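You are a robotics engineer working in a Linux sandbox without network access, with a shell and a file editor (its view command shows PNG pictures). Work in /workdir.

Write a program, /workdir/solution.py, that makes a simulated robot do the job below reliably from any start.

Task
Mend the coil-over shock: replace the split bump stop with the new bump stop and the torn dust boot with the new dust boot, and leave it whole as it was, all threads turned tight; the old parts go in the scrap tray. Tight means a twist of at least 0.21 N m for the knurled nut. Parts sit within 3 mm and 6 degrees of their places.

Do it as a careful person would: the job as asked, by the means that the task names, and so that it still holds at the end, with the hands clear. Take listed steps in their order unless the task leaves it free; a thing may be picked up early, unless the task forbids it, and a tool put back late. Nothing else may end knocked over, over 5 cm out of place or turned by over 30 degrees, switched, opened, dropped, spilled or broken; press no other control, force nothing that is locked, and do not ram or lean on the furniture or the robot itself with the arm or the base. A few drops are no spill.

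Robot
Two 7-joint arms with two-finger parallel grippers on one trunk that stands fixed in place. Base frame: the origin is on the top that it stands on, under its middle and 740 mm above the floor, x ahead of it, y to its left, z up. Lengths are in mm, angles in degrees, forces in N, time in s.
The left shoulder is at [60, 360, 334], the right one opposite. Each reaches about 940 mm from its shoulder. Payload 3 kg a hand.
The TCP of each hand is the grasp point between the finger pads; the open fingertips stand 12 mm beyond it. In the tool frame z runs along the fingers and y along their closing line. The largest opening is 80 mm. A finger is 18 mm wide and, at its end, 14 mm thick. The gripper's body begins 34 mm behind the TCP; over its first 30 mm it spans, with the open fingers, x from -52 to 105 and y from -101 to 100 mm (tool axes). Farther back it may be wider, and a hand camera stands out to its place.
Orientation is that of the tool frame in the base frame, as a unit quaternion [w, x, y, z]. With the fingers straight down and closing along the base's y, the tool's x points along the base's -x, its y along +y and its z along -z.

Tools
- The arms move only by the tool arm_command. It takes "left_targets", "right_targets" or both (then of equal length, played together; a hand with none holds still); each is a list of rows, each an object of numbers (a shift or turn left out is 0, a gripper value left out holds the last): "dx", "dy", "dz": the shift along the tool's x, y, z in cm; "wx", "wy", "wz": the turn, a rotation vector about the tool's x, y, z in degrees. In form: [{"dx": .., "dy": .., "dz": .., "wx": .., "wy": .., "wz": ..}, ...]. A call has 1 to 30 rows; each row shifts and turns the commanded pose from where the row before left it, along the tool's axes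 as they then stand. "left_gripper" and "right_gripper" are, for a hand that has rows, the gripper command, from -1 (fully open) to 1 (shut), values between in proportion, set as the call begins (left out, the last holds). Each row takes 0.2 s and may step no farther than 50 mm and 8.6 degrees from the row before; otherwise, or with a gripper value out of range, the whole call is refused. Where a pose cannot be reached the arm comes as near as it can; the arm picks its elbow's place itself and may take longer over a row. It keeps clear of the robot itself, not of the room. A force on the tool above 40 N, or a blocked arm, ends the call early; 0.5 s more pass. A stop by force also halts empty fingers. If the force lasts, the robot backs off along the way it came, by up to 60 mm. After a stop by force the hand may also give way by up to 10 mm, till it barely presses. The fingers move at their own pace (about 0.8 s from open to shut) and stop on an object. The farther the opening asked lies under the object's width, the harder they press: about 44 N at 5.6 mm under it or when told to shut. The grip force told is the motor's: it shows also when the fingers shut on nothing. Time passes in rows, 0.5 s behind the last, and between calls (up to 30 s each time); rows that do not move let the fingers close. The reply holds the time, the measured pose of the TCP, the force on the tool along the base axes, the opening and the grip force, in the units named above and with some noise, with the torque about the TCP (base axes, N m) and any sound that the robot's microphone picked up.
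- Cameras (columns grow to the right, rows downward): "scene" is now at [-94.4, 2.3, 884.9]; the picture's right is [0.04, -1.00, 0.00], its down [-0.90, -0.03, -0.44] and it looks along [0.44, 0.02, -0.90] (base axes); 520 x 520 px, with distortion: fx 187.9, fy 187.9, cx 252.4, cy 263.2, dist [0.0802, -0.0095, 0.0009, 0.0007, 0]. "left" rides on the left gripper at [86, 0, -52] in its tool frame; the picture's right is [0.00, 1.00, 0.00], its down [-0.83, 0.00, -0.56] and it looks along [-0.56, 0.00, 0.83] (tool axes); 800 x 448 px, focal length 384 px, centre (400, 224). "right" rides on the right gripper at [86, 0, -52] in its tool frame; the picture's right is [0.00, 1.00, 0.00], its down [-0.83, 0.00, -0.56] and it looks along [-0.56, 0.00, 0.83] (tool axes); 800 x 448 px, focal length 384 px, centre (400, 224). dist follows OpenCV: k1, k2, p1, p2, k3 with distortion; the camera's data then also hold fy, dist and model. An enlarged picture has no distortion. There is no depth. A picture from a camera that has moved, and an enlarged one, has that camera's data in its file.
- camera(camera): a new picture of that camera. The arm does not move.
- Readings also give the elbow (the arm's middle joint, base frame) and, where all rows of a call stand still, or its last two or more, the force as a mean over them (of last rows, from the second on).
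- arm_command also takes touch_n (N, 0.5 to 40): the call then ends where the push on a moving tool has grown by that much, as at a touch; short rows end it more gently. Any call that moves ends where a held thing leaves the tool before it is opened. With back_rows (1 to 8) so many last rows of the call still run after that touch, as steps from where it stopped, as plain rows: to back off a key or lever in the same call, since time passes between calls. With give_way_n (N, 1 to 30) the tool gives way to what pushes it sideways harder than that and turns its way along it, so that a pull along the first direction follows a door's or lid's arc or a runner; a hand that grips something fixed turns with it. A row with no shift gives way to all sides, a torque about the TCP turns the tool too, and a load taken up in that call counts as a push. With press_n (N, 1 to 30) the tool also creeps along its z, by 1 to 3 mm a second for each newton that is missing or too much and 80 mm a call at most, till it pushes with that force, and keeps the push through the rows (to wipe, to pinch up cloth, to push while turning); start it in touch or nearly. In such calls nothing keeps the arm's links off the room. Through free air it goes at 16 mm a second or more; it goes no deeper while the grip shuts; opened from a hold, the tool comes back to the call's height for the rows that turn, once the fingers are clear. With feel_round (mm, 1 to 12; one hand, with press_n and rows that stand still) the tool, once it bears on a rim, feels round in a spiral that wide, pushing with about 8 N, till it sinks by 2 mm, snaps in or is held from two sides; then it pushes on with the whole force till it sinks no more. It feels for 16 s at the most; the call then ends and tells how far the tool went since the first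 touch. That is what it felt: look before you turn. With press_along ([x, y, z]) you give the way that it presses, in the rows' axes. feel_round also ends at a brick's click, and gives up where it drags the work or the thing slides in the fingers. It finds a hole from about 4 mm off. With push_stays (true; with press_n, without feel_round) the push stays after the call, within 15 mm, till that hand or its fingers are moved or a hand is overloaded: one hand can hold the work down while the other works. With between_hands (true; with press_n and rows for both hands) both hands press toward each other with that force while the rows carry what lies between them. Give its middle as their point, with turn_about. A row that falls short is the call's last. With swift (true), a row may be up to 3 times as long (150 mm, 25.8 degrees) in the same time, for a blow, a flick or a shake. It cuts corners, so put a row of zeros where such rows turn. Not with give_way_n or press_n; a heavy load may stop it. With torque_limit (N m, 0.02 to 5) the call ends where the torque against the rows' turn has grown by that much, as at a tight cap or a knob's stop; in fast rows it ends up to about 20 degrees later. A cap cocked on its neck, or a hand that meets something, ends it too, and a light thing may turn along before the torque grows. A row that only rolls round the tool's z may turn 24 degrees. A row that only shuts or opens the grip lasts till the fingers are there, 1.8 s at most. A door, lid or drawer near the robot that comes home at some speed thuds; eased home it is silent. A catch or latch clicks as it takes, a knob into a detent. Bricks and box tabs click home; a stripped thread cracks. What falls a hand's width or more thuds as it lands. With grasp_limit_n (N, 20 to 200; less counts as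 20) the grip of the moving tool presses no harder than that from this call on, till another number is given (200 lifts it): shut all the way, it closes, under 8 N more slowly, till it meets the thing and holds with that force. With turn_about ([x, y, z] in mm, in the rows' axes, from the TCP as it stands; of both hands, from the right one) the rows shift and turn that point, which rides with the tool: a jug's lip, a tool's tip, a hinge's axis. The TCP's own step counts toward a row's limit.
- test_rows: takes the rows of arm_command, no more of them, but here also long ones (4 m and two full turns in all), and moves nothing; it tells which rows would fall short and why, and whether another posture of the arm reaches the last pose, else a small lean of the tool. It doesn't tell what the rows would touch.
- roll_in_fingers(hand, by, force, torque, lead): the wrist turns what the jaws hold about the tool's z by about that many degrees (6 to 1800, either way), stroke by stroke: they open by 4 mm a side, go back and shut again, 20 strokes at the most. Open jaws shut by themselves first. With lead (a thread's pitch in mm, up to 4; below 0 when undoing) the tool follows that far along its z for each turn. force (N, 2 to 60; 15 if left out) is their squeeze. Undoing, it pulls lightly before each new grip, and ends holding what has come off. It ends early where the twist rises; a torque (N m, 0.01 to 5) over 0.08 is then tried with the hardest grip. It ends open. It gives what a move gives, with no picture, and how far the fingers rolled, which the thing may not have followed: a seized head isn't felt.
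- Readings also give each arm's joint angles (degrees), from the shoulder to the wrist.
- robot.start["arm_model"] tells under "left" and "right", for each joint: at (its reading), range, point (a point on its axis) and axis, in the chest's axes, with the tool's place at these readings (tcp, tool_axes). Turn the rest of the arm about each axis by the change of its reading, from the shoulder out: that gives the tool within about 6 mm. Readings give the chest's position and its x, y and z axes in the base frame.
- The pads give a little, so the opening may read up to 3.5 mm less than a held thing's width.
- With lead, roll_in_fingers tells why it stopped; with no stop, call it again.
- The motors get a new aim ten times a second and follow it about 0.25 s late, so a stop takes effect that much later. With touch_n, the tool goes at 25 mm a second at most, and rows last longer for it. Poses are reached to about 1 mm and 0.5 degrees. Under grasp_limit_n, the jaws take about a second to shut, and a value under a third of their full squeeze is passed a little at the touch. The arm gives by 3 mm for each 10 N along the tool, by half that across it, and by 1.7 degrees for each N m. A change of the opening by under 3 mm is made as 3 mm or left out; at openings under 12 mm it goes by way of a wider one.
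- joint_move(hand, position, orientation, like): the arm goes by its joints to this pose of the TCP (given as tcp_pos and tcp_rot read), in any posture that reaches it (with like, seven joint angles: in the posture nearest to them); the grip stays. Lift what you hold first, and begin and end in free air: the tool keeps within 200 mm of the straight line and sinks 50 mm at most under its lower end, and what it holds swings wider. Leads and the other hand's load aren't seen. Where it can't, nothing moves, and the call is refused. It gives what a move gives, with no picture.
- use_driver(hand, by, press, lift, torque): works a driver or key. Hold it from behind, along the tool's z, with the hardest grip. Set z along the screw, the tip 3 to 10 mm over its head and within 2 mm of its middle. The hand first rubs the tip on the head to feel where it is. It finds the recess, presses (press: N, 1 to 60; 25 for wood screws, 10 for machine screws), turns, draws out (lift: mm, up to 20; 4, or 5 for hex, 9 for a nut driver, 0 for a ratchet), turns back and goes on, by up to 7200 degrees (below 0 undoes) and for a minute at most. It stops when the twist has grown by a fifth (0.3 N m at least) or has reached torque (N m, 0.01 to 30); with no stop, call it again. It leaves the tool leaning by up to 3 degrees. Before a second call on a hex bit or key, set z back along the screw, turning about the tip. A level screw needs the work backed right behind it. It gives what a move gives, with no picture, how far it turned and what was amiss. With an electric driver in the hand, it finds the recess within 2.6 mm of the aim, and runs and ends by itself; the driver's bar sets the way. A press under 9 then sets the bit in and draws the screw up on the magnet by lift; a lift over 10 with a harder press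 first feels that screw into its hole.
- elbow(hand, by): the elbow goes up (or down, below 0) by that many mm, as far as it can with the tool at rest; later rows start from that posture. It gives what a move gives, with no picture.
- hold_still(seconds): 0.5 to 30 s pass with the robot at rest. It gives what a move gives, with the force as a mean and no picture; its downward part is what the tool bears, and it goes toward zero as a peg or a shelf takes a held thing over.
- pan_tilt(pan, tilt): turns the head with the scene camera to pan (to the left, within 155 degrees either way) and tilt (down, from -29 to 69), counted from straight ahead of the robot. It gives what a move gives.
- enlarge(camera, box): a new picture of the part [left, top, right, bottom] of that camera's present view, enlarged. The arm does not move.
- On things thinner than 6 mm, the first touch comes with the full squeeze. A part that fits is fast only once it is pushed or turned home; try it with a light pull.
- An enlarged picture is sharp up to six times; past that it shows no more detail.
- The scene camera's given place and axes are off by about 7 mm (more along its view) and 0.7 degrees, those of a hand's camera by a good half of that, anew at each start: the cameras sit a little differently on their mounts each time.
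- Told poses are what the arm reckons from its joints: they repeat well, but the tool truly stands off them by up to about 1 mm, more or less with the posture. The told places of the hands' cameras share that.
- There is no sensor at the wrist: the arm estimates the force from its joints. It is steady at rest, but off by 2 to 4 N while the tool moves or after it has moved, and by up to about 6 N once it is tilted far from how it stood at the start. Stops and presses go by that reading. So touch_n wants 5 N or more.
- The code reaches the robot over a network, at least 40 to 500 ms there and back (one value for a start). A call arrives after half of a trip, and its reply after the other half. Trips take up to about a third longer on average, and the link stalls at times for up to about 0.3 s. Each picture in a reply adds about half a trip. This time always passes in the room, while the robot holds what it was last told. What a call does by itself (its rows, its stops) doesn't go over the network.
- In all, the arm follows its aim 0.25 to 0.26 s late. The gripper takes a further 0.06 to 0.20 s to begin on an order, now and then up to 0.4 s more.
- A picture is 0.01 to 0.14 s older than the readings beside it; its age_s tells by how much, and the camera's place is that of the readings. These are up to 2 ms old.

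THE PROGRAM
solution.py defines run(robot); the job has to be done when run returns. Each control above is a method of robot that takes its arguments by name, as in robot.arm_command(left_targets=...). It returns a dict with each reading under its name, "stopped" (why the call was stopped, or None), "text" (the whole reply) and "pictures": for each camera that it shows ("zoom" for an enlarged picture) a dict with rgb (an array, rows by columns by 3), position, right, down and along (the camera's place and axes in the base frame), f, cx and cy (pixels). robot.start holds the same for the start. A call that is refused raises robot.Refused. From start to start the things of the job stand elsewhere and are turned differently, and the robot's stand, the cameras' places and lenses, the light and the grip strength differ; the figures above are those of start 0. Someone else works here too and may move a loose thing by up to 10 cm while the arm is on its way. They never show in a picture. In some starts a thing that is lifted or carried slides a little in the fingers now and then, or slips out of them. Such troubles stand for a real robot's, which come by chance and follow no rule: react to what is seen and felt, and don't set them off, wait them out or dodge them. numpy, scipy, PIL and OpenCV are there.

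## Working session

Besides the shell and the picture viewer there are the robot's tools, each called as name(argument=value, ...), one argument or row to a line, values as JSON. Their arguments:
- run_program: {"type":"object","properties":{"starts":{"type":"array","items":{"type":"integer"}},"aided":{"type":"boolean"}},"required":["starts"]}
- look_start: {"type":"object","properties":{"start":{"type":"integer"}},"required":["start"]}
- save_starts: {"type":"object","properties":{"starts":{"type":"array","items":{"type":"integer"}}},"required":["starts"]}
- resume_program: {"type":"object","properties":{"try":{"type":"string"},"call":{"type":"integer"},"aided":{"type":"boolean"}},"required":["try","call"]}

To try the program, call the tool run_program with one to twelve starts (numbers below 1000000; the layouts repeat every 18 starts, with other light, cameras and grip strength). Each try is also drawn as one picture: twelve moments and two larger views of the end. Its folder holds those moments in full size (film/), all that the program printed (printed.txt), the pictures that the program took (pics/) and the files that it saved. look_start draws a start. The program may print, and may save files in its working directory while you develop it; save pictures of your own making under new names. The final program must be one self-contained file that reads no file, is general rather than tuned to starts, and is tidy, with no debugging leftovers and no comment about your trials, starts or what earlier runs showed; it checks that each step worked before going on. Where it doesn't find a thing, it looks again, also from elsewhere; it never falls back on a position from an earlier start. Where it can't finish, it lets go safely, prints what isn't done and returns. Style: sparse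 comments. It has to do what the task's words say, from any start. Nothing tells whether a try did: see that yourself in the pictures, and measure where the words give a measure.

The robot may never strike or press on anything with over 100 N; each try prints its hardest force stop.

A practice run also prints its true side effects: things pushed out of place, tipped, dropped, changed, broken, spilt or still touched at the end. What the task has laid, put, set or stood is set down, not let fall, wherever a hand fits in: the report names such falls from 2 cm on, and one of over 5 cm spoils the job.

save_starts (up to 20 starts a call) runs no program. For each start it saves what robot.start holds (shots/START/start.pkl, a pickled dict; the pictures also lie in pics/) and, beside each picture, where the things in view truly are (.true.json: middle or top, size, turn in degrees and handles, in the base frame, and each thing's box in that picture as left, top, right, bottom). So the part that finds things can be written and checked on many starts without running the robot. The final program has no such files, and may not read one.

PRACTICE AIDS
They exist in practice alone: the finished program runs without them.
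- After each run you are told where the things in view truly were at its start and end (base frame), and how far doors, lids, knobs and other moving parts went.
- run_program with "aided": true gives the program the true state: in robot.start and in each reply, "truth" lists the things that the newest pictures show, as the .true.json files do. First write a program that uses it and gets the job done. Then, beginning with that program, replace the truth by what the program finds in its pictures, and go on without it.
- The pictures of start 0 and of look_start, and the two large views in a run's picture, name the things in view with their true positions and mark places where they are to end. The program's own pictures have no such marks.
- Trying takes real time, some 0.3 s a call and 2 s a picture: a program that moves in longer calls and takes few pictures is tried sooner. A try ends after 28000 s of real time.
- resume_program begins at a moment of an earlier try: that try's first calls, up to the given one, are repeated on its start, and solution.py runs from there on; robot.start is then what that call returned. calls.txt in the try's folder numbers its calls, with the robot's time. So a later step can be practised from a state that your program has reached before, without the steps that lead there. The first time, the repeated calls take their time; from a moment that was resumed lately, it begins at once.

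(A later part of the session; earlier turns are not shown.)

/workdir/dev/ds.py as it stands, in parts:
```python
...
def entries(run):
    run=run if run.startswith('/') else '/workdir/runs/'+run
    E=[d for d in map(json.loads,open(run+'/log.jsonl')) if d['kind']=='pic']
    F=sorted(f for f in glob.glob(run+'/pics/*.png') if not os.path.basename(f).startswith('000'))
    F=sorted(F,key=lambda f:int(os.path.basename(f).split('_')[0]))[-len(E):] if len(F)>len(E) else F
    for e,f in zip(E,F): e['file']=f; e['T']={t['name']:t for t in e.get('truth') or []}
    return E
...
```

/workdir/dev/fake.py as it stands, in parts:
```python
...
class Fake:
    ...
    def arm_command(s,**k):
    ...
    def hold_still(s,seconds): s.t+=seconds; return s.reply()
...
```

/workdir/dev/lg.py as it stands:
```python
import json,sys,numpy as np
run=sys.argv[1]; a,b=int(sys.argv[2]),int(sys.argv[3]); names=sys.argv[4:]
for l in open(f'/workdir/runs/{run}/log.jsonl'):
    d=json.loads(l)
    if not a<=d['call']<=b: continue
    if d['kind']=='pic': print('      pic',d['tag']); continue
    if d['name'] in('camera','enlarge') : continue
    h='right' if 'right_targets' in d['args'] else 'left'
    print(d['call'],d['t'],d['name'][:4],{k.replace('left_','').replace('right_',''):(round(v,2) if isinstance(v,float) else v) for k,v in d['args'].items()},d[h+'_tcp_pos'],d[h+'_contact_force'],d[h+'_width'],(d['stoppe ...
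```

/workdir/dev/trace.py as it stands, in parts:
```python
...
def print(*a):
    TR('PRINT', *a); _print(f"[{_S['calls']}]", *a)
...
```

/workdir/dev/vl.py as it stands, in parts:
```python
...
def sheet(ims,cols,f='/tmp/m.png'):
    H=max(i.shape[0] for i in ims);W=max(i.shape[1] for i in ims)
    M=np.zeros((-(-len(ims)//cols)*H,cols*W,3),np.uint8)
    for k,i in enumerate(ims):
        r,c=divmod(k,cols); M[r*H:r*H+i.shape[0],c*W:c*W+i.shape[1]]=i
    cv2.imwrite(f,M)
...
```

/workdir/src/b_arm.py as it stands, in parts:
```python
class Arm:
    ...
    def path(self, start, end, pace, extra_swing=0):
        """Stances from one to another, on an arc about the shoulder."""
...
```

View /workdir/runs/027_start1/film.png

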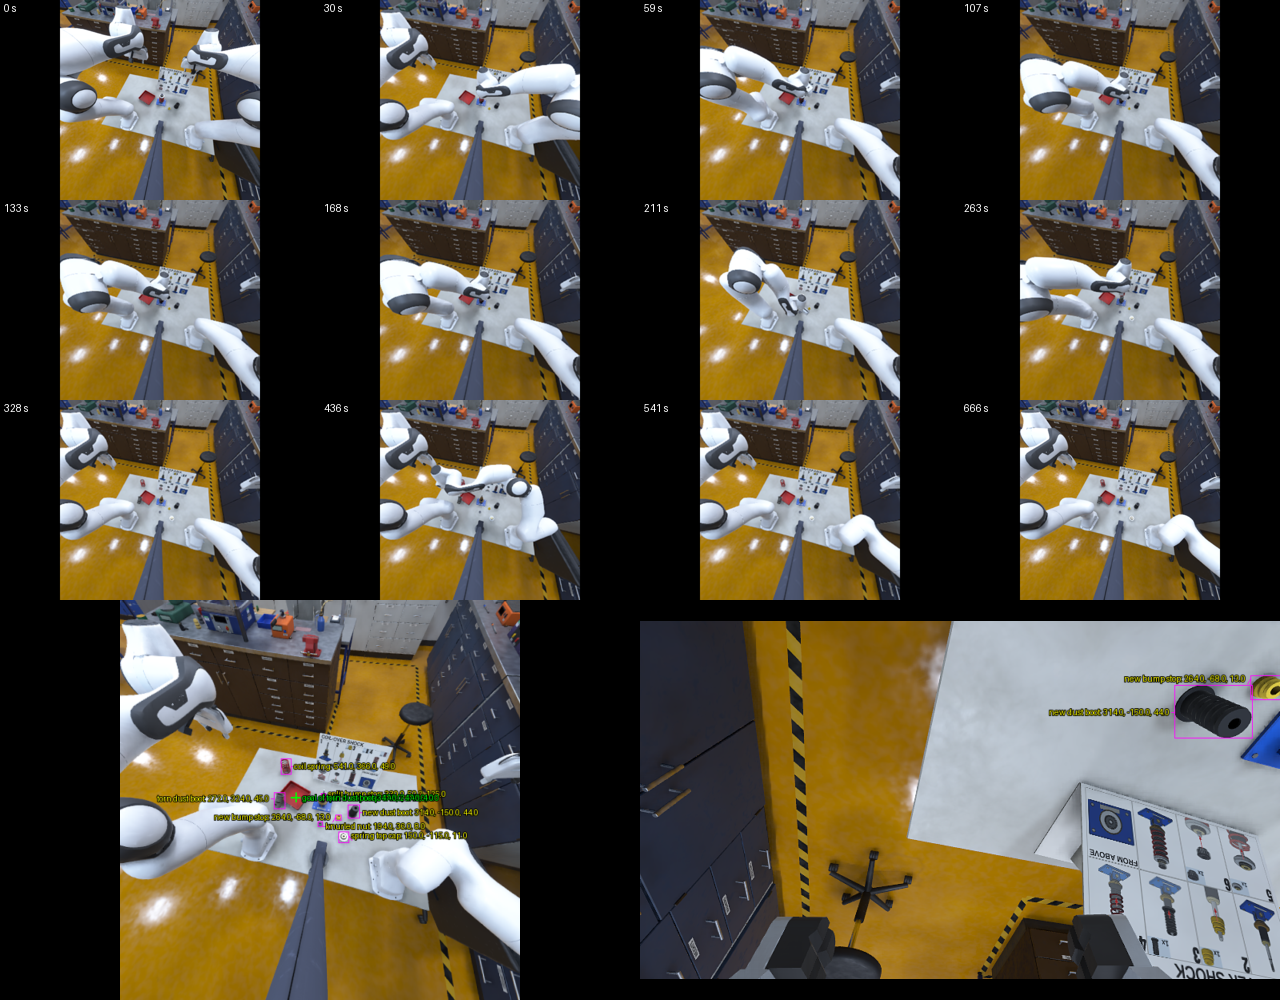

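```bash
cd /workdir; grep -n "" runs/027_start9/trace.txt | sed -n '/fit the new bump/,/fit the coil/p' | cut -c1-200; python3 - <<'EOF'
import sys; sys.path.insert(0,'dev')
from vl import *
E=[e for e in entries('027_start1') if e['call'] in (182,185,188,209,212,228)]
ims=[cv2.resize(cv2.imread(e['file']),None,fx=0.75,fy=0.75,interpolation=cv2.INTER_AREA) for e in E]
sheet(ims,2)
EOF
```

```text
102:[226 314s] ===== fit the new bump stop
103:[226 314s] pick_up new bump stop
104:[226 314s]   choose_grip new bump stop left [463.56, -146.97, 18.95, -11.49, 10.0] room 20.06 open 54
105:[229 318s]   see ['pick_up'] new bump stop 0.61 OK at [463.4, -146.6, 13.0] tilt 0 err [-1.6, 0.4, -0.0] truetilt 0
106:[229 318s]   see ['pick_up'] spring top cap 0.62 OK at [478.7, -10.0, 10.4] tilt 0 err [-1.3, -0.0, -0.6] truetilt 0
107:[229 318s]   choose_grip new bump stop left [463.38, -146.58, 18.97, -11.48, 10.0] room 20.22 open 54
108:[231 322s]   see ['pick_up'] new bump stop 0.66 OK at [463.8, -146.4, 12.9] tilt 0 err [-1.2, 0.6, -0.1] truetilt 0
109:[231 322s]   see ['pick_up'] spring top cap 0.74 OK at [478.9, -9.6, 10.5] tilt 0 err [-1.1, 0.4, -0.5] truetilt 0
110:[231 322s]   choose_grip new bump stop left [463.83, -146.44, 18.91, -11.44, 10.0] room 19.8 open 54
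111:[235 327s]   hold new bump stop w 27.0 [-0.65, 0.57, 4.61] lean 10.24 at [463.7, -146.1, 13.7] tilt 0 err [-1.3, -0.1, 0.7] truetilt 0
112:[237 329s]   hold new bump stop w 26.6 [-0.44, 0.36, 4.54] lean 10.31 at [463.4, -146.4, 38.7] tilt 0 err [-1.6, -0.4, 0.7] truetilt 0
113:[237 329s] put_on new bump stop
114:[237 329s] set_down new bump stop
115:[237 329s]   choose_grip new dust boot left [338.9, -342.27, 72.87, 11.65, 43.0] room 35.85 open 66
116:[237 329s]   choose_grip knurled nut left [177.89, -100.05, 13.51, -10.64, 0.0] room 27.56 open 52
117:[237 329s]   choose_grip spring top cap left [478.94, -9.56, 18.5, -11.42, 0.0] room 64.32 open 79.5
118:[237 329s]   choose_grip coil spring left [222.37, -249.51, 96.83, -120.09, 0.0] room 33.24 open 80
119:[237 329s]   choose_spot new bump stop left [448.9, 109.73, 17.6, -12.74, 10.31] room 29.98 open 54
120:[241 334s]   hold new bump stop w 26.6 [-0.64, 0.66, 4.88] lean 10.34 at [448.7, 110.4, 122.0] tilt 0 err [-1.3, 0.4, -0.0] truetilt 0
121:[242 334s]   see ['set_aside', 'set_down'] spring top cap 0.7 OK at [478.9, -10.5, 10.4] tilt 0 err [-1.1, -0.5, -0.6] truetilt 0
122:[244 336s]   hold new bump stop w 26.6 [-0.35, 0.14, 4.74] lean 10.32 at [448.0, 109.8, 35.2] tilt 0 err [-1.0, -0.2, 0.2] truetilt 0
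123:[245 338s] stop: stopped in row 1 (left hand): the force on the tool changed by as much | put_on/line_up/set_aside/set_down/lower/move
124:[248 340s]   see ['set_aside', 'set_down'] new bump stop 0.68 OK at [448.6, 109.7, 12.9] tilt 0 err [-1.4, -0.3, -0.1] truetilt 0
125:[248 340s] pick_up new bump stop
126:[248 340s]   choose_grip new bump stop left [448.63, 109.71, 18.92, -37.79, 42.0] room 33.41 open 54
127:[251 343s]   see ['pick_up'] new bump stop 0.59 OK at [448.6, 109.4, 13.0] tilt 0 err [-1.4, -0.6, -0.0] truetilt 0
128:[251 343s]   see ['pick_up'] torn dust boot 0.68 OK at [232.1, 172.7, 47.5] tilt 0 err [-0.9, -0.3, -0.5] truetilt 0
129:[251 343s]   see ['pick_up'] split bump stop 0.59 OK at [314.4, 200.9, 17.0] tilt 0 err [-0.6, -0.1, -0.0] truetilt 0
130:[251 343s]   choose_grip new bump stop left [448.59, 109.35, 18.99, -37.83, 42.0] room 33.36 open 54
131:[253 345s]   see ['pick_up'] new bump stop 0.58 OK at [448.5, 109.7, 13.0] tilt 0 err [-1.5, -0.3, 0.0] truetilt 0
132:[253 345s]   choose_grip new bump stop left [448.52, 109.67, 19.0, -37.8, 42.0] room 33.53 open 54
133:[257 350s]   hold new bump stop w 27.8 [-4.22, -0.14, 4.64] lean 42.23 at [448.9, 109.7, 13.2] tilt 0 err [-1.1, -0.3, 0.2] truetilt 0
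134:[259 352s]   hold new bump stop w 27.0 [-2.83, 0.31, 4.3] lean 42.52 at [448.3, 110.5, 38.6] tilt 1 err [-1.7, 0.5, 0.6] truetilt 0
135:[259 352s] put_on new bump stop
136:[262 355s]   hold new bump stop w 27.0 [-3.63, 0.03, 4.35] lean 42.63 at [328.8, -100.6, 228.3] tilt 1 err [-1.2, 0.4, 1.3] truetilt 0
137:[264 356s]   hold new bump stop w 27.0 [-3.14, 0.1, 4.05] lean 42.48 at [329.0, -99.6, 210.8] tilt 0 err [-1.0, 0.4, 0.8] truetilt 0
138:[266 360s] stop: stopped in row 2 (left hand): the force on the tool changed by as much | put_on/move
139:[267 370s] stop: stopped in row 5 (left hand): it sank and bears again, or is held from | put_on/feel_in
140:[269 376s] inspect new bump stop
141:[271 378s]   see ['put_on', 'inspect'] new bump stop 0.48 OK at [328.8, -100.0, 126.0] tilt 0 err [-1.2, 1.0, 1.0] truetilt 0
142:[271 378s] ===== fit the new dust boot
143:[271 378s] pick_up new dust boot
144:[271 378s]   choose_grip new dust boot left [338.9, -342.27, 72.87, 11.65, 43.0] room 35.85 open 66
145:[274 381s]   see ['pick_up'] new dust boot 0.66 OK at [339.2, -341.6, 43.5] tilt 0 err [-0.8, -0.6, -0.5] truetilt 0
146:[274 381s]   see ['pick_up'] knurled nut 0.7 OK at [177.6, -100.1, 8.0] tilt 0 err [-1.4, 0.9, -0.0] truetilt 0
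147:[274 381s]   see ['pick_up'] coil spring 0.57 OK at [222.4, -249.5, 48.8] tilt 0 err [-1.6, 0.5, -0.2] truetilt 0
148:[274 381s]   choose_grip new dust boot left [339.19, -341.64, 72.96, 11.69, 43.0] room 36.69 open 66
149:[276 384s]   see ['pick_up'] new dust boot 0.71 OK at [338.5, -341.3, 43.4] tilt 0 err [-1.5, -0.3, -0.6] truetilt 0
150:[276 384s]   see ['pick_up'] coil spring 0.69 OK at [221.6, -249.0, 49.0] tilt 0 err [-2.4, 1.0, -0.0] truetilt 0
151:[276 384s]   choose_grip new dust boot left [338.51, -341.3, 72.93, 11.65, 43.0] room 37.46 open 66
152:[280 390s]   hold new dust boot w 42.2 [-20.11, 0.82, 20.55] lean 42.87 at [338.8, -340.2, 44.0] tilt 0 err [-1.2, 0.8, -0.0] truetilt 0
153:[282 392s]   hold new dust boot w 42.2 [-20.17, 0.61, 20.87] lean 42.9 at [339.2, -340.4, 69.0] tilt 0 err [-1.8, 0.6, -0.0] truetilt 0
154:[282 392s] put_on new dust boot
155:[284 396s] heard: thud
156:[284 396s] PRINT    [284] heard: thud
157:[285 396s] PRINT Trying again to fit the new dust boot: it slipped out of the fingers
158:[287 399s] find new dust boot
159:[288 399s]   see ['find'] new dust boot 0.7 OK at [339.0, -341.9, 43.4] tilt 0 err [-2.0, -0.9, -0.6] truetilt 0
160:[288 399s] pick_up new dust boot
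161:[288 399s]   choose_grip new dust boot left [338.95, -341.9, 72.93, 11.67, 43.0] room 36.4 open 66
162:[291 402s]   see ['pick_up'] new dust boot 0.67 OK at [339.4, -341.1, 43.5] tilt 0 err [-1.6, -0.1, -0.5] truetilt 0
163:[291 402s]   see ['pick_up'] knurled nut 0.66 OK at [177.4, -100.2, 8.0] tilt 0 err [-1.6, 0.8, -0.0] truetilt 0
164:[291 402s]   see ['pick_up'] coil spring 0.57 OK at [221.7, -249.2, 48.7] tilt 0 err [-2.3, 0.8, -0.3] truetilt 0
165:[291 402s]   choose_grip new dust boot left [339.41, -341.09, 72.95, 11.72, 43.0] room 37.34 open 66
166:[293 405s]   see ['pick_up'] new dust boot 0.71 OK at [339.4, -340.7, 43.4] tilt 0 err [-1.6, 0.3, -0.6] truetilt 0
167:[293 405s]   see ['pick_up'] coil spring 0.71 OK at [221.8, -248.8, 48.9] tilt 0 err [-2.2, 1.2, -0.1] truetilt 0
168:[293 405s]   choose_grip new dust boot left [339.35, -340.7, 72.92, 11.73, 43.0] room 37.86 open 66
169:[297 412s]   hold new dust boot w 41.8 [-19.49, 0.92, 19.69] lean 43.1 at [339.8, -339.5, 44.5] tilt 0 err [-1.2, 0.5, 0.5] truetilt 0
170:[299 413s]   hold new dust boot w 41.4 [-25.69, 0.25, 28.17] lean 43.31 at [338.4, -340.3, 59.4] tilt 0 err [-1.6, -0.3, 14.4] truetilt 1
171:[299 413s] put_on new dust boot
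172:[302 417s]   hold new dust boot w 41.4 [-34.11, 0.43, 37.86] lean 42.85 at [328.4, -99.3, 245.8] tilt 0 err [-1.6, -0.3, 1.8] truetilt 1
173:[302 417s] set_down new dust boot
174:[302 417s]   choose_grip knurled nut left [177.44, -100.2, 13.5, -215.7, 0.0] room 34.28 open 52
175:[302 417s]   choose_grip spring top cap left [478.85, -10.51, 18.43, 3.5, 0.0] room 39.54 open 79.5
176:[302 417s]   choose_grip coil spring left [221.75, -248.8, 96.93, -185.13, 0.0] room 32.62 open 80
177:[302 417s]   choose_spot new dust boot left [359.44, -265.04, 94.61, 15.54, 42.85] room 50.27 open 66
178:[306 421s]   hold new dust boot w 41.4 [-35.87, 0.47, 39.28] lean 42.61 at [358.2, -265.4, 152.1] tilt 1 err [-1.8, 0.6, -0.9] truetilt 1
179:[307 421s]   see ['set_aside', 'set_down'] knurled nut 0.7 OK at [177.2, -99.8, 8.0] tilt 0 err [-1.8, 1.2, -0.0] truetilt 0
180:[307 421s]   see ['set_aside', 'set_down'] coil spring 0.6 OK at [221.6, -249.4, 48.8] tilt 0 err [-2.4, 0.6, -0.2] truetilt 0
181:[309 424s]   hold new dust boot w 41.4 [-35.32, 0.29, 39.13] lean 42.67 at [358.9, -265.2, 65.7] tilt 1 err [-1.1, -0.2, -0.3] truetilt 1
182:[310 426s] stop: stopped in row 1 (left hand): the force on the tool changed by as much | put_on/line_up/set_aside/set_down/lower/move
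183:[313 428s]   see ['set_aside', 'set_down'] new dust boot 0.71 OK at [358.3, -265.1, 43.4] tilt 0 err [-1.7, -0.1, -0.6] truetilt 0
184:[313 428s] pick_up new dust boot
185:[313 428s]   choose_grip new dust boot left [358.31, -265.05, 72.93, 15.51, 43.0] room 43.93 open 66
186:[316 430s]   see ['pick_up'] new dust boot 0.65 OK at [358.4, -265.3, 43.5] tilt 0 err [-1.6, -0.3, -0.5] truetilt 0
187:[316 430s]   see ['pick_up'] knurled nut 0.73 OK at [177.0, -99.9, 8.0] tilt 0 err [-2.0, 1.1, -0.0] truetilt 0
188:[316 430s]   see ['pick_up'] coil spring 0.59 OK at [221.8, -249.5, 48.8] tilt 0 err [-2.2, 0.5, -0.2] truetilt 0
189:[316 430s]   choose_grip new dust boot left [358.41, -265.33, 72.97, 15.5, 43.0] room 44.2 open 66
190:[318 433s]   see ['pick_up'] new dust boot 0.72 OK at [358.3, -265.0, 43.4] tilt 0 err [-1.7, -0.0, -0.6] truetilt 0
191:[318 433s]   see ['pick_up'] knurled nut 0.68 OK at [177.5, -100.0, 8.0] tilt 0 err [-1.5, 1.0, 0.0] truetilt 0
192:[318 433s]   see ['pick_up'] coil spring 0.69 OK at [221.6, -249.4, 48.9] tilt 0 err [-2.4, 0.6, -0.1] truetilt 0
193:[318 433s]   choose_grip new dust boot left [358.28, -265.04, 72.89, 15.5, 43.0] room 43.88 open 66
194:[322 440s]   hold new dust boot w 42.2 [-19.71, 0.7, 21.0] lean 43.13 at [358.4, -264.4, 44.1] tilt 0 err [-1.6, 0.6, 0.1] truetilt 0
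195:[324 441s]   hold new dust boot w 41.8 [-27.07, 0.95, 29.01] lean 43.29 at [358.2, -264.1, 58.5] tilt 0 err [-1.8, -0.1, 14.5] truetilt 0
196:[324 441s] put_on new dust boot
197:[324 441s] set_down new dust boot
198:[324 441s]   choose_grip knurled nut left [177.48, -100.02, 13.5, 14.31, 0.0] room 25.62 open 52
199:[324 441s]   choose_grip spring top cap left [478.85, -10.51, 18.43, 3.5, 0.0] room 39.54 open 79.5
200:[324 441s]   choose_grip coil spring left [221.59, -249.37, 96.88, -120.16, 0.0] room 32.65 open 80
201:[324 441s]   choose_spot new dust boot left [359.05, -265.69, 83.2, 15.54, 43.29] room 50.26 open 66
202:[328 445s]   hold new dust boot w 41.8 [-36.82, 1.34, 39.35] lean 43.4 at [358.0, -264.3, 138.9] tilt 0 err [-2.0, 0.7, 0.9] truetilt 1
203:[329 445s]   see ['set_aside', 'set_down'] knurled nut 0.72 OK at [177.3, -99.7, 8.0] tilt 0 err [-1.7, 1.3, -0.0] truetilt 0
204:[329 445s]   see ['set_aside', 'set_down'] coil spring 0.63 OK at [221.8, -249.3, 48.8] tilt 0 err [-2.2, 0.7, -0.2] truetilt 0
205:[331 448s]   hold new dust boot w 41.8 [-37.07, 1.37, 40.04] lean 43.11 at [359.0, -264.6, 64.9] tilt 1 err [-2.0, 0.4, -0.1] truetilt 1
206:[332 450s] stop: stopped in row 1 (left hand): the force on the tool changed by as much | put_on/line_up/set_aside/set_down/lower/move
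207:[335 452s]   see ['set_aside', 'set_down'] new dust boot 0.71 OK at [357.6, -264.7, 43.4] tilt 0 err [-1.4, 0.3, -0.6] truetilt 0
208:[335 452s] pick_up new dust boot
209:[335 452s]   choose_grip new dust boot left [357.63, -264.74, 72.94, 15.47, 43.0] room 43.44 open 66
210:[338 454s]   see ['pick_up'] new dust boot 0.63 OK at [357.8, -264.8, 43.5] tilt 0 err [-1.2, 0.2, -0.5] truetilt 0
211:[338 454s]   see ['pick_up'] knurled nut 0.74 OK at [177.3, -100.0, 8.0] tilt 0 err [-1.7, 1.0, -0.0] truetilt 0
212:[338 454s]   see ['pick_up'] coil spring 0.6 OK at [222.1, -249.5, 48.8] tilt 0 err [-1.9, 0.5, -0.2] truetilt 0
213:[338 454s]   choose_grip new dust boot left [357.8, -264.81, 72.96, 15.48, 43.0] room 43.57 open 66
214:[340 456s]   see ['pick_up'] new dust boot 0.69 OK at [357.4, -264.3, 43.4] tilt 0 err [-1.6, 0.7, -0.6] truetilt 0
215:[340 456s]   see ['pick_up'] knurled nut 0.66 OK at [177.5, -99.8, 8.0] tilt 0 err [-1.5, 1.2, -0.0] truetilt 0
216:[340 456s]   see ['pick_up'] coil spring 0.54 OK at [221.3, -249.1, 48.9] tilt 0 err [-2.7, 0.9, -0.1] truetilt 0
217:[340 456s]   choose_grip new dust boot left [357.36, -264.31, 72.86, 15.46, 43.0] room 42.97 open 66
218:[340 456s] cpu 4.1 pick_up/close_on/go/move
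219:[344 465s]   hold new dust boot w 41.8 [-20.54, 0.65, 20.64] lean 42.95 at [357.8, -263.4, 43.4] tilt 0 err [-1.2, 0.6, -0.6] truetilt 0
220:[346 467s]   hold new dust boot w 41.8 [-28.42, 0.84, 29.36] lean 43.25 at [357.9, -263.1, 56.7] tilt 0 err [-2.1, -0.1, 4.7] truetilt 0
221:[346 467s] put_on new dust boot
222:[346 467s] set_down new dust boot
223:[346 467s]   choose_grip knurled nut left [177.49, -99.85, 13.5, 14.32, 0.0] room 25.43 open 52
224:[346 467s]   choose_grip spring top cap left [478.85, -10.51, 18.43, 3.5, 0.0] room 39.54 open 79.5
225:[346 467s]   choose_grip coil spring left [221.27, -249.09, 96.91, -120.18, 0.0] room 32.09 open 80
226:[346 467s]   choose_spot new dust boot left [358.29, -265.8, 84.45, 15.54, 43.25] room 50.17 open 66
227:[350 470s]   hold new dust boot w 41.4 [-31.74, 1.0, 32.88] lean 43.13 at [358.2, -265.2, 148.6] tilt 0 err [-1.8, 0.8, 0.6] truetilt 1
228:[351 470s]   see ['set_aside', 'set_down'] knurled nut 0.69 OK at [177.2, -99.6, 8.0] tilt 0 err [-1.8, 1.4, -0.0] truetilt 0
229:[351 470s]   see ['set_aside', 'set_down'] coil spring 0.62 OK at [221.5, -249.3, 48.8] tilt 0 err [-2.5, 0.7, -0.2] truetilt 0
230:[353 473s]   hold new dust boot w 41.4 [-32.04, 1.06, 33.43] lean 42.95 at [358.2, -264.1, 64.1] tilt 0 err [-1.8, -0.1, 0.1] truetilt 1
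231:[358 478s]   see ['set_aside', 'set_down'] new dust boot 0.69 OK at [358.1, -264.3, 43.4] tilt 0 err [-1.9, -0.3, -0.6] truetilt 0
232:[358 478s] pick_up new dust boot
233:[358 478s]   choose_grip new dust boot left [358.1, -264.3, 72.9, 15.52, 43.0] room 43.28 open 66
234:[361 481s]   see ['pick_up'] new dust boot 0.62 OK at [358.5, -264.4, 43.5] tilt 0 err [-1.5, -0.4, -0.5] truetilt 0
235:[361 481s]   see ['pick_up'] knurled nut 0.72 OK at [177.4, -99.9, 8.0] tilt 0 err [-1.6, 1.1, -0.0] truetilt 0
236:[361 481s]   see ['pick_up'] coil spring 0.61 OK at [222.3, -249.4, 48.8] tilt 0 err [-1.7, 0.6, -0.2] truetilt 0
237:[361 481s]   choose_grip new dust boot left [358.54, -264.37, 72.97, 15.55, 43.0] room 43.55 open 66
238:[363 483s]   see ['pick_up'] new dust boot 0.7 OK at [358.0, -263.9, 43.4] tilt 0 err [-2.0, 0.1, -0.6] truetilt 0
239:[363 483s]   see ['pick_up'] knurled nut 0.67 OK at [177.6, -99.9, 8.0] tilt 0 err [-1.4, 1.1, -0.0] truetilt 0
240:[363 483s]   see ['pick_up'] coil spring 0.68 OK at [221.7, -249.1, 48.8] tilt 0 err [-2.3, 0.9, -0.2] truetilt 0
241:[363 483s]   choose_grip new dust boot left [358.04, -263.94, 72.87, 15.53, 43.0] room 42.99 open 66
242:[367 489s]   hold new dust boot w 40.3 [-20.14, 0.46, 21.5] lean 43.06 at [357.9, -263.0, 43.4] tilt 0 err [-1.1, -0.0, -0.6] truetilt 0
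243:[369 491s]   hold new dust boot w 40.3 [-19.5, 0.43, 20.62] lean 43.21 at [357.8, -263.3, 69.6] tilt 0 err [-2.2, 0.7, 0.6] truetilt 0
244:[369 491s] put_on new dust boot
245:[372 495s]   hold new dust boot w 40.3 [-19.6, 0.43, 20.21] lean 43.32 at [328.4, -99.7, 259.2] tilt 1 err [-1.6, 0.3, 1.2] truetilt 0
246:[374 496s]   hold new dust boot w 40.3 [-19.15, 0.55, 20.26] lean 43.35 at [327.5, -99.7, 241.1] tilt 1 err [-1.5, 0.3, 1.1] truetilt 0
247:[376 503s] stop: stopped in row 5 (left hand): the force on the tool changed by as much | put_on/move
248:[378 508s] inspect new dust boot
249:[380 510s]   see ['put_on', 'inspect'] new dust boot 0.71 OK at [329.0, -99.5, 105.0] tilt 0 err [-1.0, 0.5, -1.0] truetilt 0
250:[380 510s] ===== fit the coil spring
```

View /tmp/m.png

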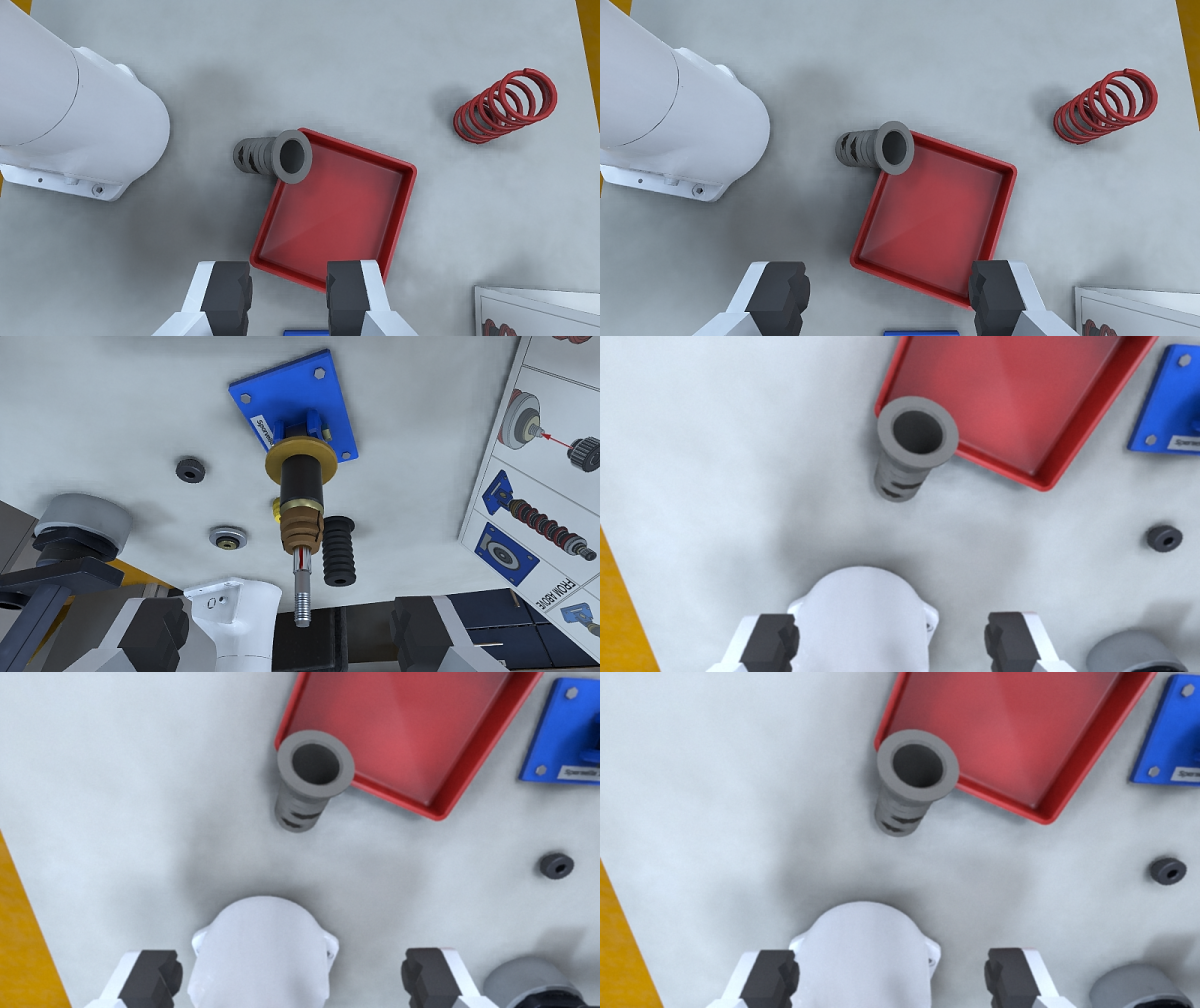

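```bash
cd /workdir; python3 - <<'EOF'
import json,glob
for r in sorted(glob.glob('runs/0*'))[3:]:
    try: L=[json.loads(l) for l in open(r+'/log.jsonl')]
    except Exception: continue
    L=[d for d in L if d['kind']=='call' and d.get('left_width') is not None]
    for i,d in enumerate(L):
        for h in('left','right'):
            g=d['args'].get(h+'_gripper')
            if g is not None and 30<40*(1-g)<41.9 and d[h+'_tcp_pos'][2]<150:
                print(r[5:],d['call'],h,'asked',round(40*(1-g),1),'from',L[i-1][h+'_width'],d['args'].get('grasp_limit_n'),[(x[h+'_width'],x[h+'_gripper_force']) for x in L[i:i+5]])
EOF
```

```text
023_start4 229 left asked 41.5 from 64.5 20 [(42.0, 1.2), (42.0, 1.0), (42.0, 1.7), (42.0, 1.5), (42.0, 0.9)]
025_start10 223 left asked 41.5 from 64.9 20 [(41.5, 2.1), (41.5, 0.9), (41.5, 1.5), (41.5, 1.5), (41.5, 1.1)]
025_start11 247 left asked 41.5 from 64.8 20 [(41.7, 2.2), (41.5, 1.2), (41.5, 1.8), (41.5, 1.5), (41.5, 1.8)]
025_start12 225 left asked 41.5 from 64.7 20 [(35.1, 12.8), (41.9, 1.4), (41.6, 1.3), (41.9, 1.6), (41.9, 1.7)]
025_start13 225 left asked 41.5 from 64.6 20 [(40.3, 1.8), (40.3, 2.1), (40.3, 2.1), (40.3, 2.1), (40.3, 2.2)]
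025_start14 237 left asked 41.5 from 64.8 20 [(41.8, 4.2), (41.0, 1.9), (41.0, 2.1), (41.0, 2.6), (41.0, 2.3)]
025_start16 252 left asked 41.5 from 64.6 20 [(42.0, 1.9), (41.8, 0.4), (41.8, 0.8), (41.8, 1.1), (41.8, 0.6)]
025_start17 234 right asked 41.5 from 64.9 20 [(40.6, 1.9), (40.5, 1.9), (40.5, 1.8), (40.5, 2.3), (40.5, 2.3)]
025_start5 223 left asked 41.5 from 64.9 20 [(39.8, 2.7), (40.7, 27.6), (41.9, 0.9), (41.9, 1.7), (41.9, 1.2)]
025_start6 222 left asked 41.5 from 65.3 20 [(41.9, 1.9), (41.7, 1.9), (41.7, 1.7), (41.7, 1.9), (41.7, 1.8)]
025_start7 222 left asked 41.5 from 64.5 20 [(42.1, 1.6), (41.9, 0.7), (41.9, 0.4), (41.9, 0.8), (41.9, 1.0)]
025_start8 222 left asked 41.5 from 64.6 20 [(41.9, 1.5), (41.6, 1.2), (41.6, 0.2), (41.6, 1.0), (41.6, 0.5)]
026_start8 322 left asked 41.5 from 64.6 20 [(41.9, 1.0), (41.9, 1.0), (41.9, 0.6), (41.9, 0.9), (41.9, 0.3)]
027_start0 251 right asked 41.5 from 65.9 20 [(40.6, 3.0), (40.3, 1.8), (40.2, 1.5), (40.3, 1.7), (40.2, 1.9)]
027_start9 279 left asked 41.5 from 65.9 20 [(42.2, 1.5), (42.2, 1.0), (41.4, 0.7), (41.4, 0.0), (53.6, 0.0)]
027_start9 296 left asked 41.5 from 65.5 20 [(41.8, 0.3), (41.4, 1.1), (41.4, 1.1), (41.4, 1.1), (41.4, 1.2)]
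027_start9 321 left asked 41.5 from 66.2 20 [(42.2, 1.3), (41.8, 0.3), (41.8, 0.6), (41.8, 1.2), (41.8, 0.6)]
027_start9 343 left asked 41.5 from 65.9 20 [(41.8, 0.4), (41.8, 1.6), (41.4, 1.4), (41.4, 1.7), (41.4, 1.0)]
027_start9 366 left asked 41.5 from 65.5 20 [(40.3, 1.7), (40.3, 1.3), (40.3, 2.1), (40.3, 1.9), (40.3, 1.4)]
```

```bash
cd /workdir; cat dev/e1.py | head -60; for r in runs/01[0-9]_start0 runs/02[01]_start0; do echo "== $r"; grep -i -E "boot|asked|width" $r/printed.txt | head -14 | cut -c1-200; done
```

```text
def run(robot):
    robot.start['arm_model']=MODEL
    robot=Spy(robot); arm=Arm(robot,'left'); 
    def rep(tag):
        r=robot.hold_still(seconds=0.5); T={t['name']:t for t in r['truth']}
        print(tag,arm.tcp,arm.force,[(T[n]['centre'],T[n]['tilt'],T[n]['yaw']) for n in('coil spring','torn dust boot') if n in T])
    robot.camera(camera='left')
    P=np.array([330,50,162.]); rep('start')
    arm.move(P+[0,0,7],touch_n=12); rep('slow 7')
    for d in([1.5,0],[-1.5,0],[0,1.5],[0,-1.5],[0,0]):
        arm.move(P+[*d,7]); rep(f'side {d}')
    arm.move(P+[0,0,-1],touch_n=8); rep('down')
    arm.move(P+[0,0,7],touch_n=12); rep('slow 7')
    arm.roll(20); rep('roll'); arm.roll(-20); rep('roll')
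    arm.move(P+[0,0,7],lean=2); rep('lean'); arm.move(P+[0,0,7],lean=-2); rep('lean'); arm.move(P+[0,0,7],lean=0); rep('lean')
    arm.move(P+[0,0,-1],touch_n=8); rep('down')
    arm.move(P+[0,0,10]); rep('quick 10')
    arm.move(P+[0,0,-1],touch_n=8); rep('down')
    arm.move(P+[0,0,20]); rep('quick 20')
    arm.move(P+[0,0,-1],touch_n=8); rep('down')
    arm.move(P+[0,0,40]); rep('quick 40')
== runs/010_start0
   T torn dust boot [281.0, -49.0, 106.0] -89.0 0 [62.0, 149.0]
   T torn dust boot [281.0, -49.0, 106.0] -89.0 0 [62.0, 149.0]
   T torn dust boot [281.0, -49.0, 106.0] -89.0 0 [62.0, 149.0]
move left [440.  60.  90.] -> [441.   60.6  98. ] F [-0.3, 1.2, -2.9] w 58.2 stopped in row 6 (left hand): the force on the tool changed by as much as was asked; the c
   T torn dust boot [280.0, -49.0, 106.0] -89.0 0 [62.0, 149.0]
   T torn dust boot [280.0, -49.0, 108.0] -89.0 0 [65.0, 152.0]
   T torn dust boot [280.0, -49.0, 115.0] -89.0 0 [71.0, 159.0]
   T torn dust boot [280.0, -49.0, 131.0] -88.0 0 [87.0, 175.0]
   T torn dust boot [280.0, -48.0, 171.0] -89.0 0 [127.0, 214.0]
   T torn dust boot [280.0, -48.0, 255.0] -89.0 0 [212.0, 299.0]
== runs/011_start0
move left [217.4 203.5  70. ] -> [218.1 203.9  76.6] F [-0.6, -1.1, -0.6] w 43.3 stopped in row 5 (left hand): the force on the tool changed by as much as was asked; the c
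   T torn dust boot [217.0, 205.0, 48.0] -70.0 0 [4.0, 91.0]
   T torn dust boot [218.0, 205.0, 48.0] -70.0 0 [4.0, 91.0]
== runs/012_start0
move left [254.3 156.2  18. ] -> [254.6 155.6  22.6] F [-0.6, -0.6, 0.3] w 30.7 stopped in row 6 (left hand): the force on the tool changed by as much as was asked; the c
   T torn dust boot [218.0, 205.0, 48.0] -70.0 0 [4.0, 91.0]
move left [280. -50. 126.] -> [280.  -50.5 172.8] F [-2.5, -0.2, -0.7] w 30.4 stopped in row 5 (left hand): the force on the tool changed by as much as was asked; the c
== runs/013_start0
== runs/014_start0
t: 344.6 | left_tcp_pos: [279.2, -49.4, 130.7] | left_tcp_rot: [-0.25, 0.662, 0.66, 0.253] | left_contact_force: [-0.5, -1.4, -0.7] | left_moment: [-0.06, -0.26, -0.23] | left_width: 31.4 | left_gripp
t: 379.8 | left_tcp_pos: [279.7, -49.1, 129.4] | left_tcp_rot: [-0.249, 0.664, 0.658, 0.252] | left_contact_force: [-2.7, -0.5, -1.0] | left_moment: [0.01, -0.24, -0.35] | left_width: 31.1 | left_grip
t: 396.6 | left_tcp_pos: [280.0, -47.1, 128.7] | left_tcp_rot: [-0.252, 0.663, 0.659, 0.251] | left_contact_force: [-2.3, -0.3, 0.0] | left_moment: [0.03, -0.2, -0.31] | left_width: 30.9 | left_grippe
t: 408.2 | left_tcp_pos: [279.7, -47.5, 128.6] | left_tcp_rot: [-0.257, 0.659, 0.66, 0.253] | left_contact_force: [-2.2, -0.4, 0.5] | left_moment: [-0.02, -0.2, -0.29] | left_width: 30.7 | left_grippe
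== runs/015_start0
   T new dust boot [152.0, -2.0, 44.0] -106.0 0 [0.0, 87.0]
   T new dust boot [279.0, -48.0, 240.0] -106.0 0 [196.0, 283.0]
   T new dust boot [280.0, -49.0, 173.0] -106.0 0 [130.0, 217.0]
== runs/016_start0
   T new dust boot [152.0, -2.0, 53.0] -106.0 1 [9.0, 97.0]
   T new dust boot [151.0, -2.0, 52.0] -106.0 0 [9.0, 96.0]
   T new dust boot [152.0, -2.0, 53.0] -106.0 0 [9.0, 97.0]
   T new dust boot [151.0, -1.0, 45.0] -107.0 0 [2.0, 89.0]
   T new dust boot [151.0, -3.0, 50.0] -108.0 0 [6.0, 94.0]
   T new dust boot [279.0, -50.0, 237.0] -108.0 1 [193.0, 281.0]
   T new dust boot [279.0, -50.0, 183.0] -108.0 1 [139.0, 227.0]
   T new dust boot [279.0, -49.0, 158.0] -108.0 0 [114.0, 201.0]
   T new dust boot [280.0, -49.0, 141.0] -108.0 0 [98.0, 185.0]
== runs/017_start0
   T new dust boot [280.0, -50.0, 107.0] -110.0 0 [63.0, 150.0]
   T new dust boot [280.0, -50.0, 106.0] -110.0 0 [62.0, 149.0]
   T new dust boot [280.0, -50.0, 106.0] -110.0 0 [62.0, 149.0]
   T new dust boot [280.0, -50.0, 105.0] -110.0 0 [62.0, 149.0]
   T new dust boot [280.0, -50.0, 106.0] -110.0 0 [62.0, 149.0]
== runs/018_start0
turn 482.3 [280.4, -50.2, 197.5] F [-0.7, -0.2, -1.4] M [-0.09, -0.09, 0.03] w 29.4 22.0 j7 49.6 [280.0, -50.0, 195.0] -116.0 0 stopped in row 3 (left hand): the torque grew by the amount asked; the c
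== runs/019_start0
t: 524.5 | left_tcp_pos: [279.9, -49.8, 193.9] | left_tcp_rot: [-0.002, 0.925, -0.381, 0.001] | left_contact_force: [-1.2, 0.9, -1.1] | left_moment: [-0.16, -0.15, -0.06] | left_width: 47.5 | left_gri
t: 547.8 | left_tcp_pos: [279.8, -49.9, 192.8] | left_tcp_rot: [-0.003, 0.924, -0.383, 0.0] | left_contact_force: [-1.0, 0.0, -0.2] | left_moment: [-0.01, -0.05, 0.01] | left_width: 47.5 | left_grippe
== runs/020_start0
t: 609.0 | left_tcp_pos: [276.9, -47.7, 189.8] | left_tcp_rot: [-0.002, 0.951, -0.309, 0.002] | left_contact_force: [-0.5, -0.2, -0.6] | left_moment: [-0.03, -0.05, 0.06] | left_width: 46.8 | left_gri
== runs/021_start0
```

```bash
cd /workdir; for r in runs/015_start0 runs/016_start0 runs/017_start0; do echo "== $r"; cat $r/printed.txt | cut -c1-190 | head -48; done; grep -n "grip" runs/016_start0/solution.py | tail -12
```

```text
== runs/015_start0
grip left 60 -> 60.2 0.1 [-1.8, -0.7, -0.6] None
move left [ 280.  -116.9  205.3] -> [ 280.5 -116.7  205.4] F [-1.9, 0.6, -0.9] w 60.2 
   T new bump stop [279.0, -50.0, 125.0] 115.0 0 [112.0, 138.0]
[38.7, 1.6, 37.1, 116.6, -0.5, 104.3, 1.1]
move right [152.  -3.  73.] -> [151.9  -3.6  73. ] F [-0.6, 1.7, -0.1] w 79.9 
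[42.4, 26.8, 32.0, 130.8, -13.4, 69.7, 11.7]
grip right 0 -> 32.9 19.0 [1.3, 2.8, 6.0] None
   T new dust boot [152.0, -2.0, 44.0] -106.0 0 [0.0, 87.0]
move right [280. -50. 270.] -> [279.7 -49.7 270.1] F [1.0, 1.2, 0.0] w 32.8 
   T new dust boot [279.0, -48.0, 240.0] -106.0 0 [196.0, 283.0]
move right [280. -50. 130.] -> [280.1 -49.9 202.6] F [1.9, 2.3, -0.1] w 32.8 stopped in row 9 (right hand): the force on the tool changed
   T new dust boot [280.0, -49.0, 173.0] -106.0 0 [130.0, 217.0]
== runs/016_start0
jmove right [152.  -3.  73.] -> [151.9, -3.4, 73.1] [42.4, 26.7, 32.0, 130.9, -13.4, 69.6, 11.7] None
grip right 55 -> 55.0 0.1 [-0.7, 1.7, -0.2] None
grip right 43 -> 41.7 1.7 [-0.7, 1.9, -0.7] stopped in row 1 (right hand): the held thing left the tool; the commanded pose is now the measured one
move right [152.  -3.  83.] -> [151.9  -2.9  82.4] F [1.6, 2.4, -0.8] w 41.7 
   T new dust boot [152.0, -2.0, 53.0] -106.0 1 [9.0, 97.0]
  force 1.8
grip right 55 -> 54.7 0.1 [1.7, 1.9, 0.8] None
grip right 42 -> 42.1 1.4 [1.5, 2.2, 0.9] None
move right [152.  -3.  83.] -> [151.8  -3.   81.7] F [1.9, 1.1, -0.4] w 42.1 stopped in row 1 (right hand): the held thing left the tool;
   T new dust boot [151.0, -2.0, 52.0] -106.0 0 [9.0, 96.0]
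  force 1.5
grip right 55 -> 55.2 0.1 [2.5, 2.4, 0.7] None
grip right 40 -> 33.5 14.8 [1.0, 1.0, 2.6] stopped in row 1 (right hand): the held thing left the tool; the commanded pose is now the measured one
move right [152.  -3.  83.] -> [152.2  -3.3  83.3] F [2.4, 2.6, -0.3] w 38.6 
   T new dust boot [152.0, -2.0, 53.0] -106.0 0 [9.0, 97.0]
  force 34.9
grip right 55 -> 54.7 0.0 [1.6, 0.7, 2.0] None
grip right 38 -> 36.4 3.0 [2.1, 0.3, 1.0] stopped in row 1 (right hand): the held thing left the tool; the commanded pose is now the measured one
move right [152.  -3.  83.] -> [151.6  -2.   84.3] F [0.9, 1.6, 0.1] w 38.6 
   T new dust boot [151.0, -1.0, 45.0] -107.0 0 [2.0, 89.0]
  force 4.1
grip right 55 -> 54.7 0.1 [1.9, 1.8, -0.2] None
grip right 41 -> 41.2 2.4 [1.7, 1.6, 0.1] None
move right [152.  -3.  83.] -> [151.8  -3.6  82.1] F [1.5, 1.6, 0.0] w 41.2 
   T new dust boot [151.0, -3.0, 50.0] -108.0 0 [6.0, 94.0]
  force 2.5
move right [280. -50. 270.] -> [279.7 -50.1 269.8] F [1.6, 0.9, 0.4] w 41.2 
   T new dust boot [279.0, -50.0, 237.0] -108.0 1 [193.0, 281.0]
move right [280. -50. 215.] -> [280.  -49.9 215.2] F [2.5, 1.2, 0.2] w 41.2 
   T new dust boot [279.0, -50.0, 183.0] -108.0 1 [139.0, 227.0]
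  force 2.2
move right [280. -50. 190.] -> [280.1 -50.  189.9] F [2.1, 1.5, 1.0] w 41.2 
   T new dust boot [279.0, -49.0, 158.0] -108.0 0 [114.0, 201.0]
  force 1.4
move right [280. -50. 170.] -> [280.  -49.9 174.1] F [2.5, 1.8, -0.7] w 41.2 stopped in row 2 (right hand): the held thing left the tool;
   T new dust boot [280.0, -49.0, 141.0] -108.0 0 [98.0, 185.0]
  force 2.5
real 50.37041258811951 sim 399.7
== runs/017_start0
move right [280. -50. 134.] -> [280.8 -49.6 137.3] F [2.6, 1.3, 1.6] w 41.2 stopped in row 4 (right hand): the force on the tool changed
   T new dust boot [280.0, -50.0, 107.0] -110.0 0 [63.0, 150.0]
move right [280. -50. 134.] -> [280.6 -50.  135.6] F [3.4, 1.0, 4.7] w 41.3 
   T new dust boot [280.0, -50.0, 106.0] -110.0 0 [62.0, 149.0]
grip right 80 -> 79.9 0.1 [1.0, 1.6, 0.9] None
   T new dust boot [280.0, -50.0, 106.0] -110.0 0 [62.0, 149.0]
grip left 0 -> 58.2 22.5 [-0.7, -0.4, -0.4] None
   T coil spring [439.0, 61.0, 49.0] -90.0 0 [0.0, 98.0]
move left [280. -50. 295.] -> [279.8 -49.5 294.7] F [-2.2, 0.0, -2.2] w 58.2 
   T coil spring [280.0, -50.0, 247.0] -90.0 0 [198.0, 296.0]
move left [280. -50. 158.] -> [280.7 -49.9 161.7] F [0.1, 0.1, -2.5] w 58.2 stopped in row 14 (left hand): the force on the tool changed
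   T new dust boot [280.0, -50.0, 105.0] -110.0 0 [62.0, 149.0]
   T coil spring [281.0, -50.0, 114.0] -90.0 0 [65.0, 163.0]
grip left 80 -> 79.9 0.0 [-0.3, 0.1, -0.1] None
   T new dust boot [280.0, -50.0, 106.0] -110.0 0 [62.0, 149.0]
   T coil spring [281.0, -50.0, 114.0] -90.0 0 [65.0, 163.0]
grip left 0 -> 57.5 21.6 [-0.1, -0.5, -0.8] None
   T spring top cap [379.0, 31.0, 11.0] -89.0 0 [0.0, 21.0]
move left [280. -50. 215.] -> [280.1 -50.5 214.4] F [-0.1, 0.0, -0.4] w 57.5 
   T spring top cap [280.0, -50.0, 207.0] -89.0 0 [197.0, 218.0]
move left [280. -50. 172.] -> [280.4 -50.4 174.9] F [-1.0, -1.0, -0.3] w 57.5 stopped in row 9 (left hand): the force on the tool changed 
   T coil spring [281.0, -50.0, 114.0] -90.0 0 [65.0, 163.0]
   T spring top cap [280.0, -51.0, 168.0] -89.0 0 [158.0, 179.0]
grip left 80 -> 79.7 0.0 [-0.7, -0.5, -0.7] None
   T coil spring [280.0, -50.0, 114.0] -90.0 0 [65.0, 163.0]
   T spring top cap [280.0, -51.0, 169.0] -90.0 0 [158.0, 179.0]
grip left 0 -> 29.1 23.1 [-0.3, -0.1, 0.2] None
   T knurled nut [379.0, 109.0, 8.0] -105.0 0 [0.0, 16.0]
move left [280. -50. 212.] -> [280.7 -49.6 212.1] F [-1.2, 0.0, -0.7] w 29.1 
   T knurled nut [281.0, -50.0, 203.0] -105.0 0 [195.0, 211.0]
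move left [280. -50. 190.] -> [280.  -50.  205.8] F [-0.5, -0.7, 0.5] w 29.1 stopped in row 4 (left hand): the force on the tool changed 
   T knurled nut [280.0, -50.0, 196.0] -105.0 0 [188.0, 204.0]
real 84.86381769180298 sim 468.3
35:    def move(s,h,p,R=None,step=40,astep=8,grip=None,still=0,quiet=False,**k):
40:        if grip is not None: k[h+'_gripper']=grip
56:    def grip(s,h,width,**k):
58:        r=s.call('arm_command',**{h+'_targets':[{'dx':0}],h+'_gripper':g},**k)
59:        print('grip',h,width,'->',r[h+'_width'],r[h+'_gripper_force'],r[h+'_contact_force'],r['stopped'])
91:        b.grip(h,55); r=b.grip(h,w); 
92:        r=b.move(h,N+Z*83,R); show(r,'new dust'); print('  force',r['right_gripper_force'])
98:        r=b.move(h,S+Z*zz,R,step=10,touch_n=8); show(r,'new dust'); print('  force',r['right_gripper_force'])
```

```bash
cd /workdir; python3 dev/lg.py 027_start9 277 281; python3 dev/lg.py 027_start1 180 184 torn; cat > solution.py <<'EOF'
def run(robot):
    def grip(w, **k):
        r = robot.arm_command(left_targets=[{"dx": 0}], left_gripper=1 - w / 40, **k)
        return r["left_width"], r["left_gripper_force"]
    def still():
        r = robot.hold_still(seconds=0.5)
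        return r["left_width"], r["left_gripper_force"]
    for start in (50, 66):
        for limit in (20, 200):
            for asked in (41, 40.5, 40, 39.5):
                for _ in range(2):
                    grip(start)
                    print(start, limit, asked, grip(asked, grasp_limit_n=limit), [still() for _ in range(4)])
EOF
```

```text
277 386.2 arm_ {'targets': 1} [338.3, -341.9, 107.7] [0.9, -0.1, -0.5] 65.9  []
278 388.1 arm_ {'targets': 1, 'touch_n': 7} [337.9, -340.9, 72.4] [-0.2, 1.7, 0.7] 65.9  []
279 390.4 arm_ {'targets': 1, 'grasp_limit_n': 20, 'gripper': -0.04} [338.2, -341.1, 72.7] [0.0, 1.8, 0.7] 42.2  []
      pic pick_up/close_on/grasp/take/check_hold
281 392.1 arm_ {'targets': 1, 'touch_n': 12} [338.7, -341.1, 98.0] [1.2, 1.2, 0.0] 42.2  []
180 301.9 arm_ {'targets': 1} [329.5, 50.3, 287.7] [1.9, -2.2, -0.7] 44.3  [([330.0, 50.0, 258.0], 0)]
181 303.9 arm_ {'targets': 6} [304.7, 219.6, 287.5] [1.7, -2.6, -0.1] 29.3 stopped in row 6 (left hand): the held thing left the tool; the comman [([261.0, 307.0, 47.0], 144)]
      pic scrap/set_down/travel/go/check_hold
183 306.1 arm_ {'targets': 1, 'gripper': -0.3} [304.9, 219.7, 287.5] [2.3, -2.4, -0.6] 52.4  [([272.0, 324.0, 45.0], 133)]
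184 307.1 arm_ {'targets': 1, 'touch_n': 15} [304.9, 219.7, 287.5] [2.3, -2.2, -0.5] 52.4  [([272.0, 324.0, 45.0], 133)]
```

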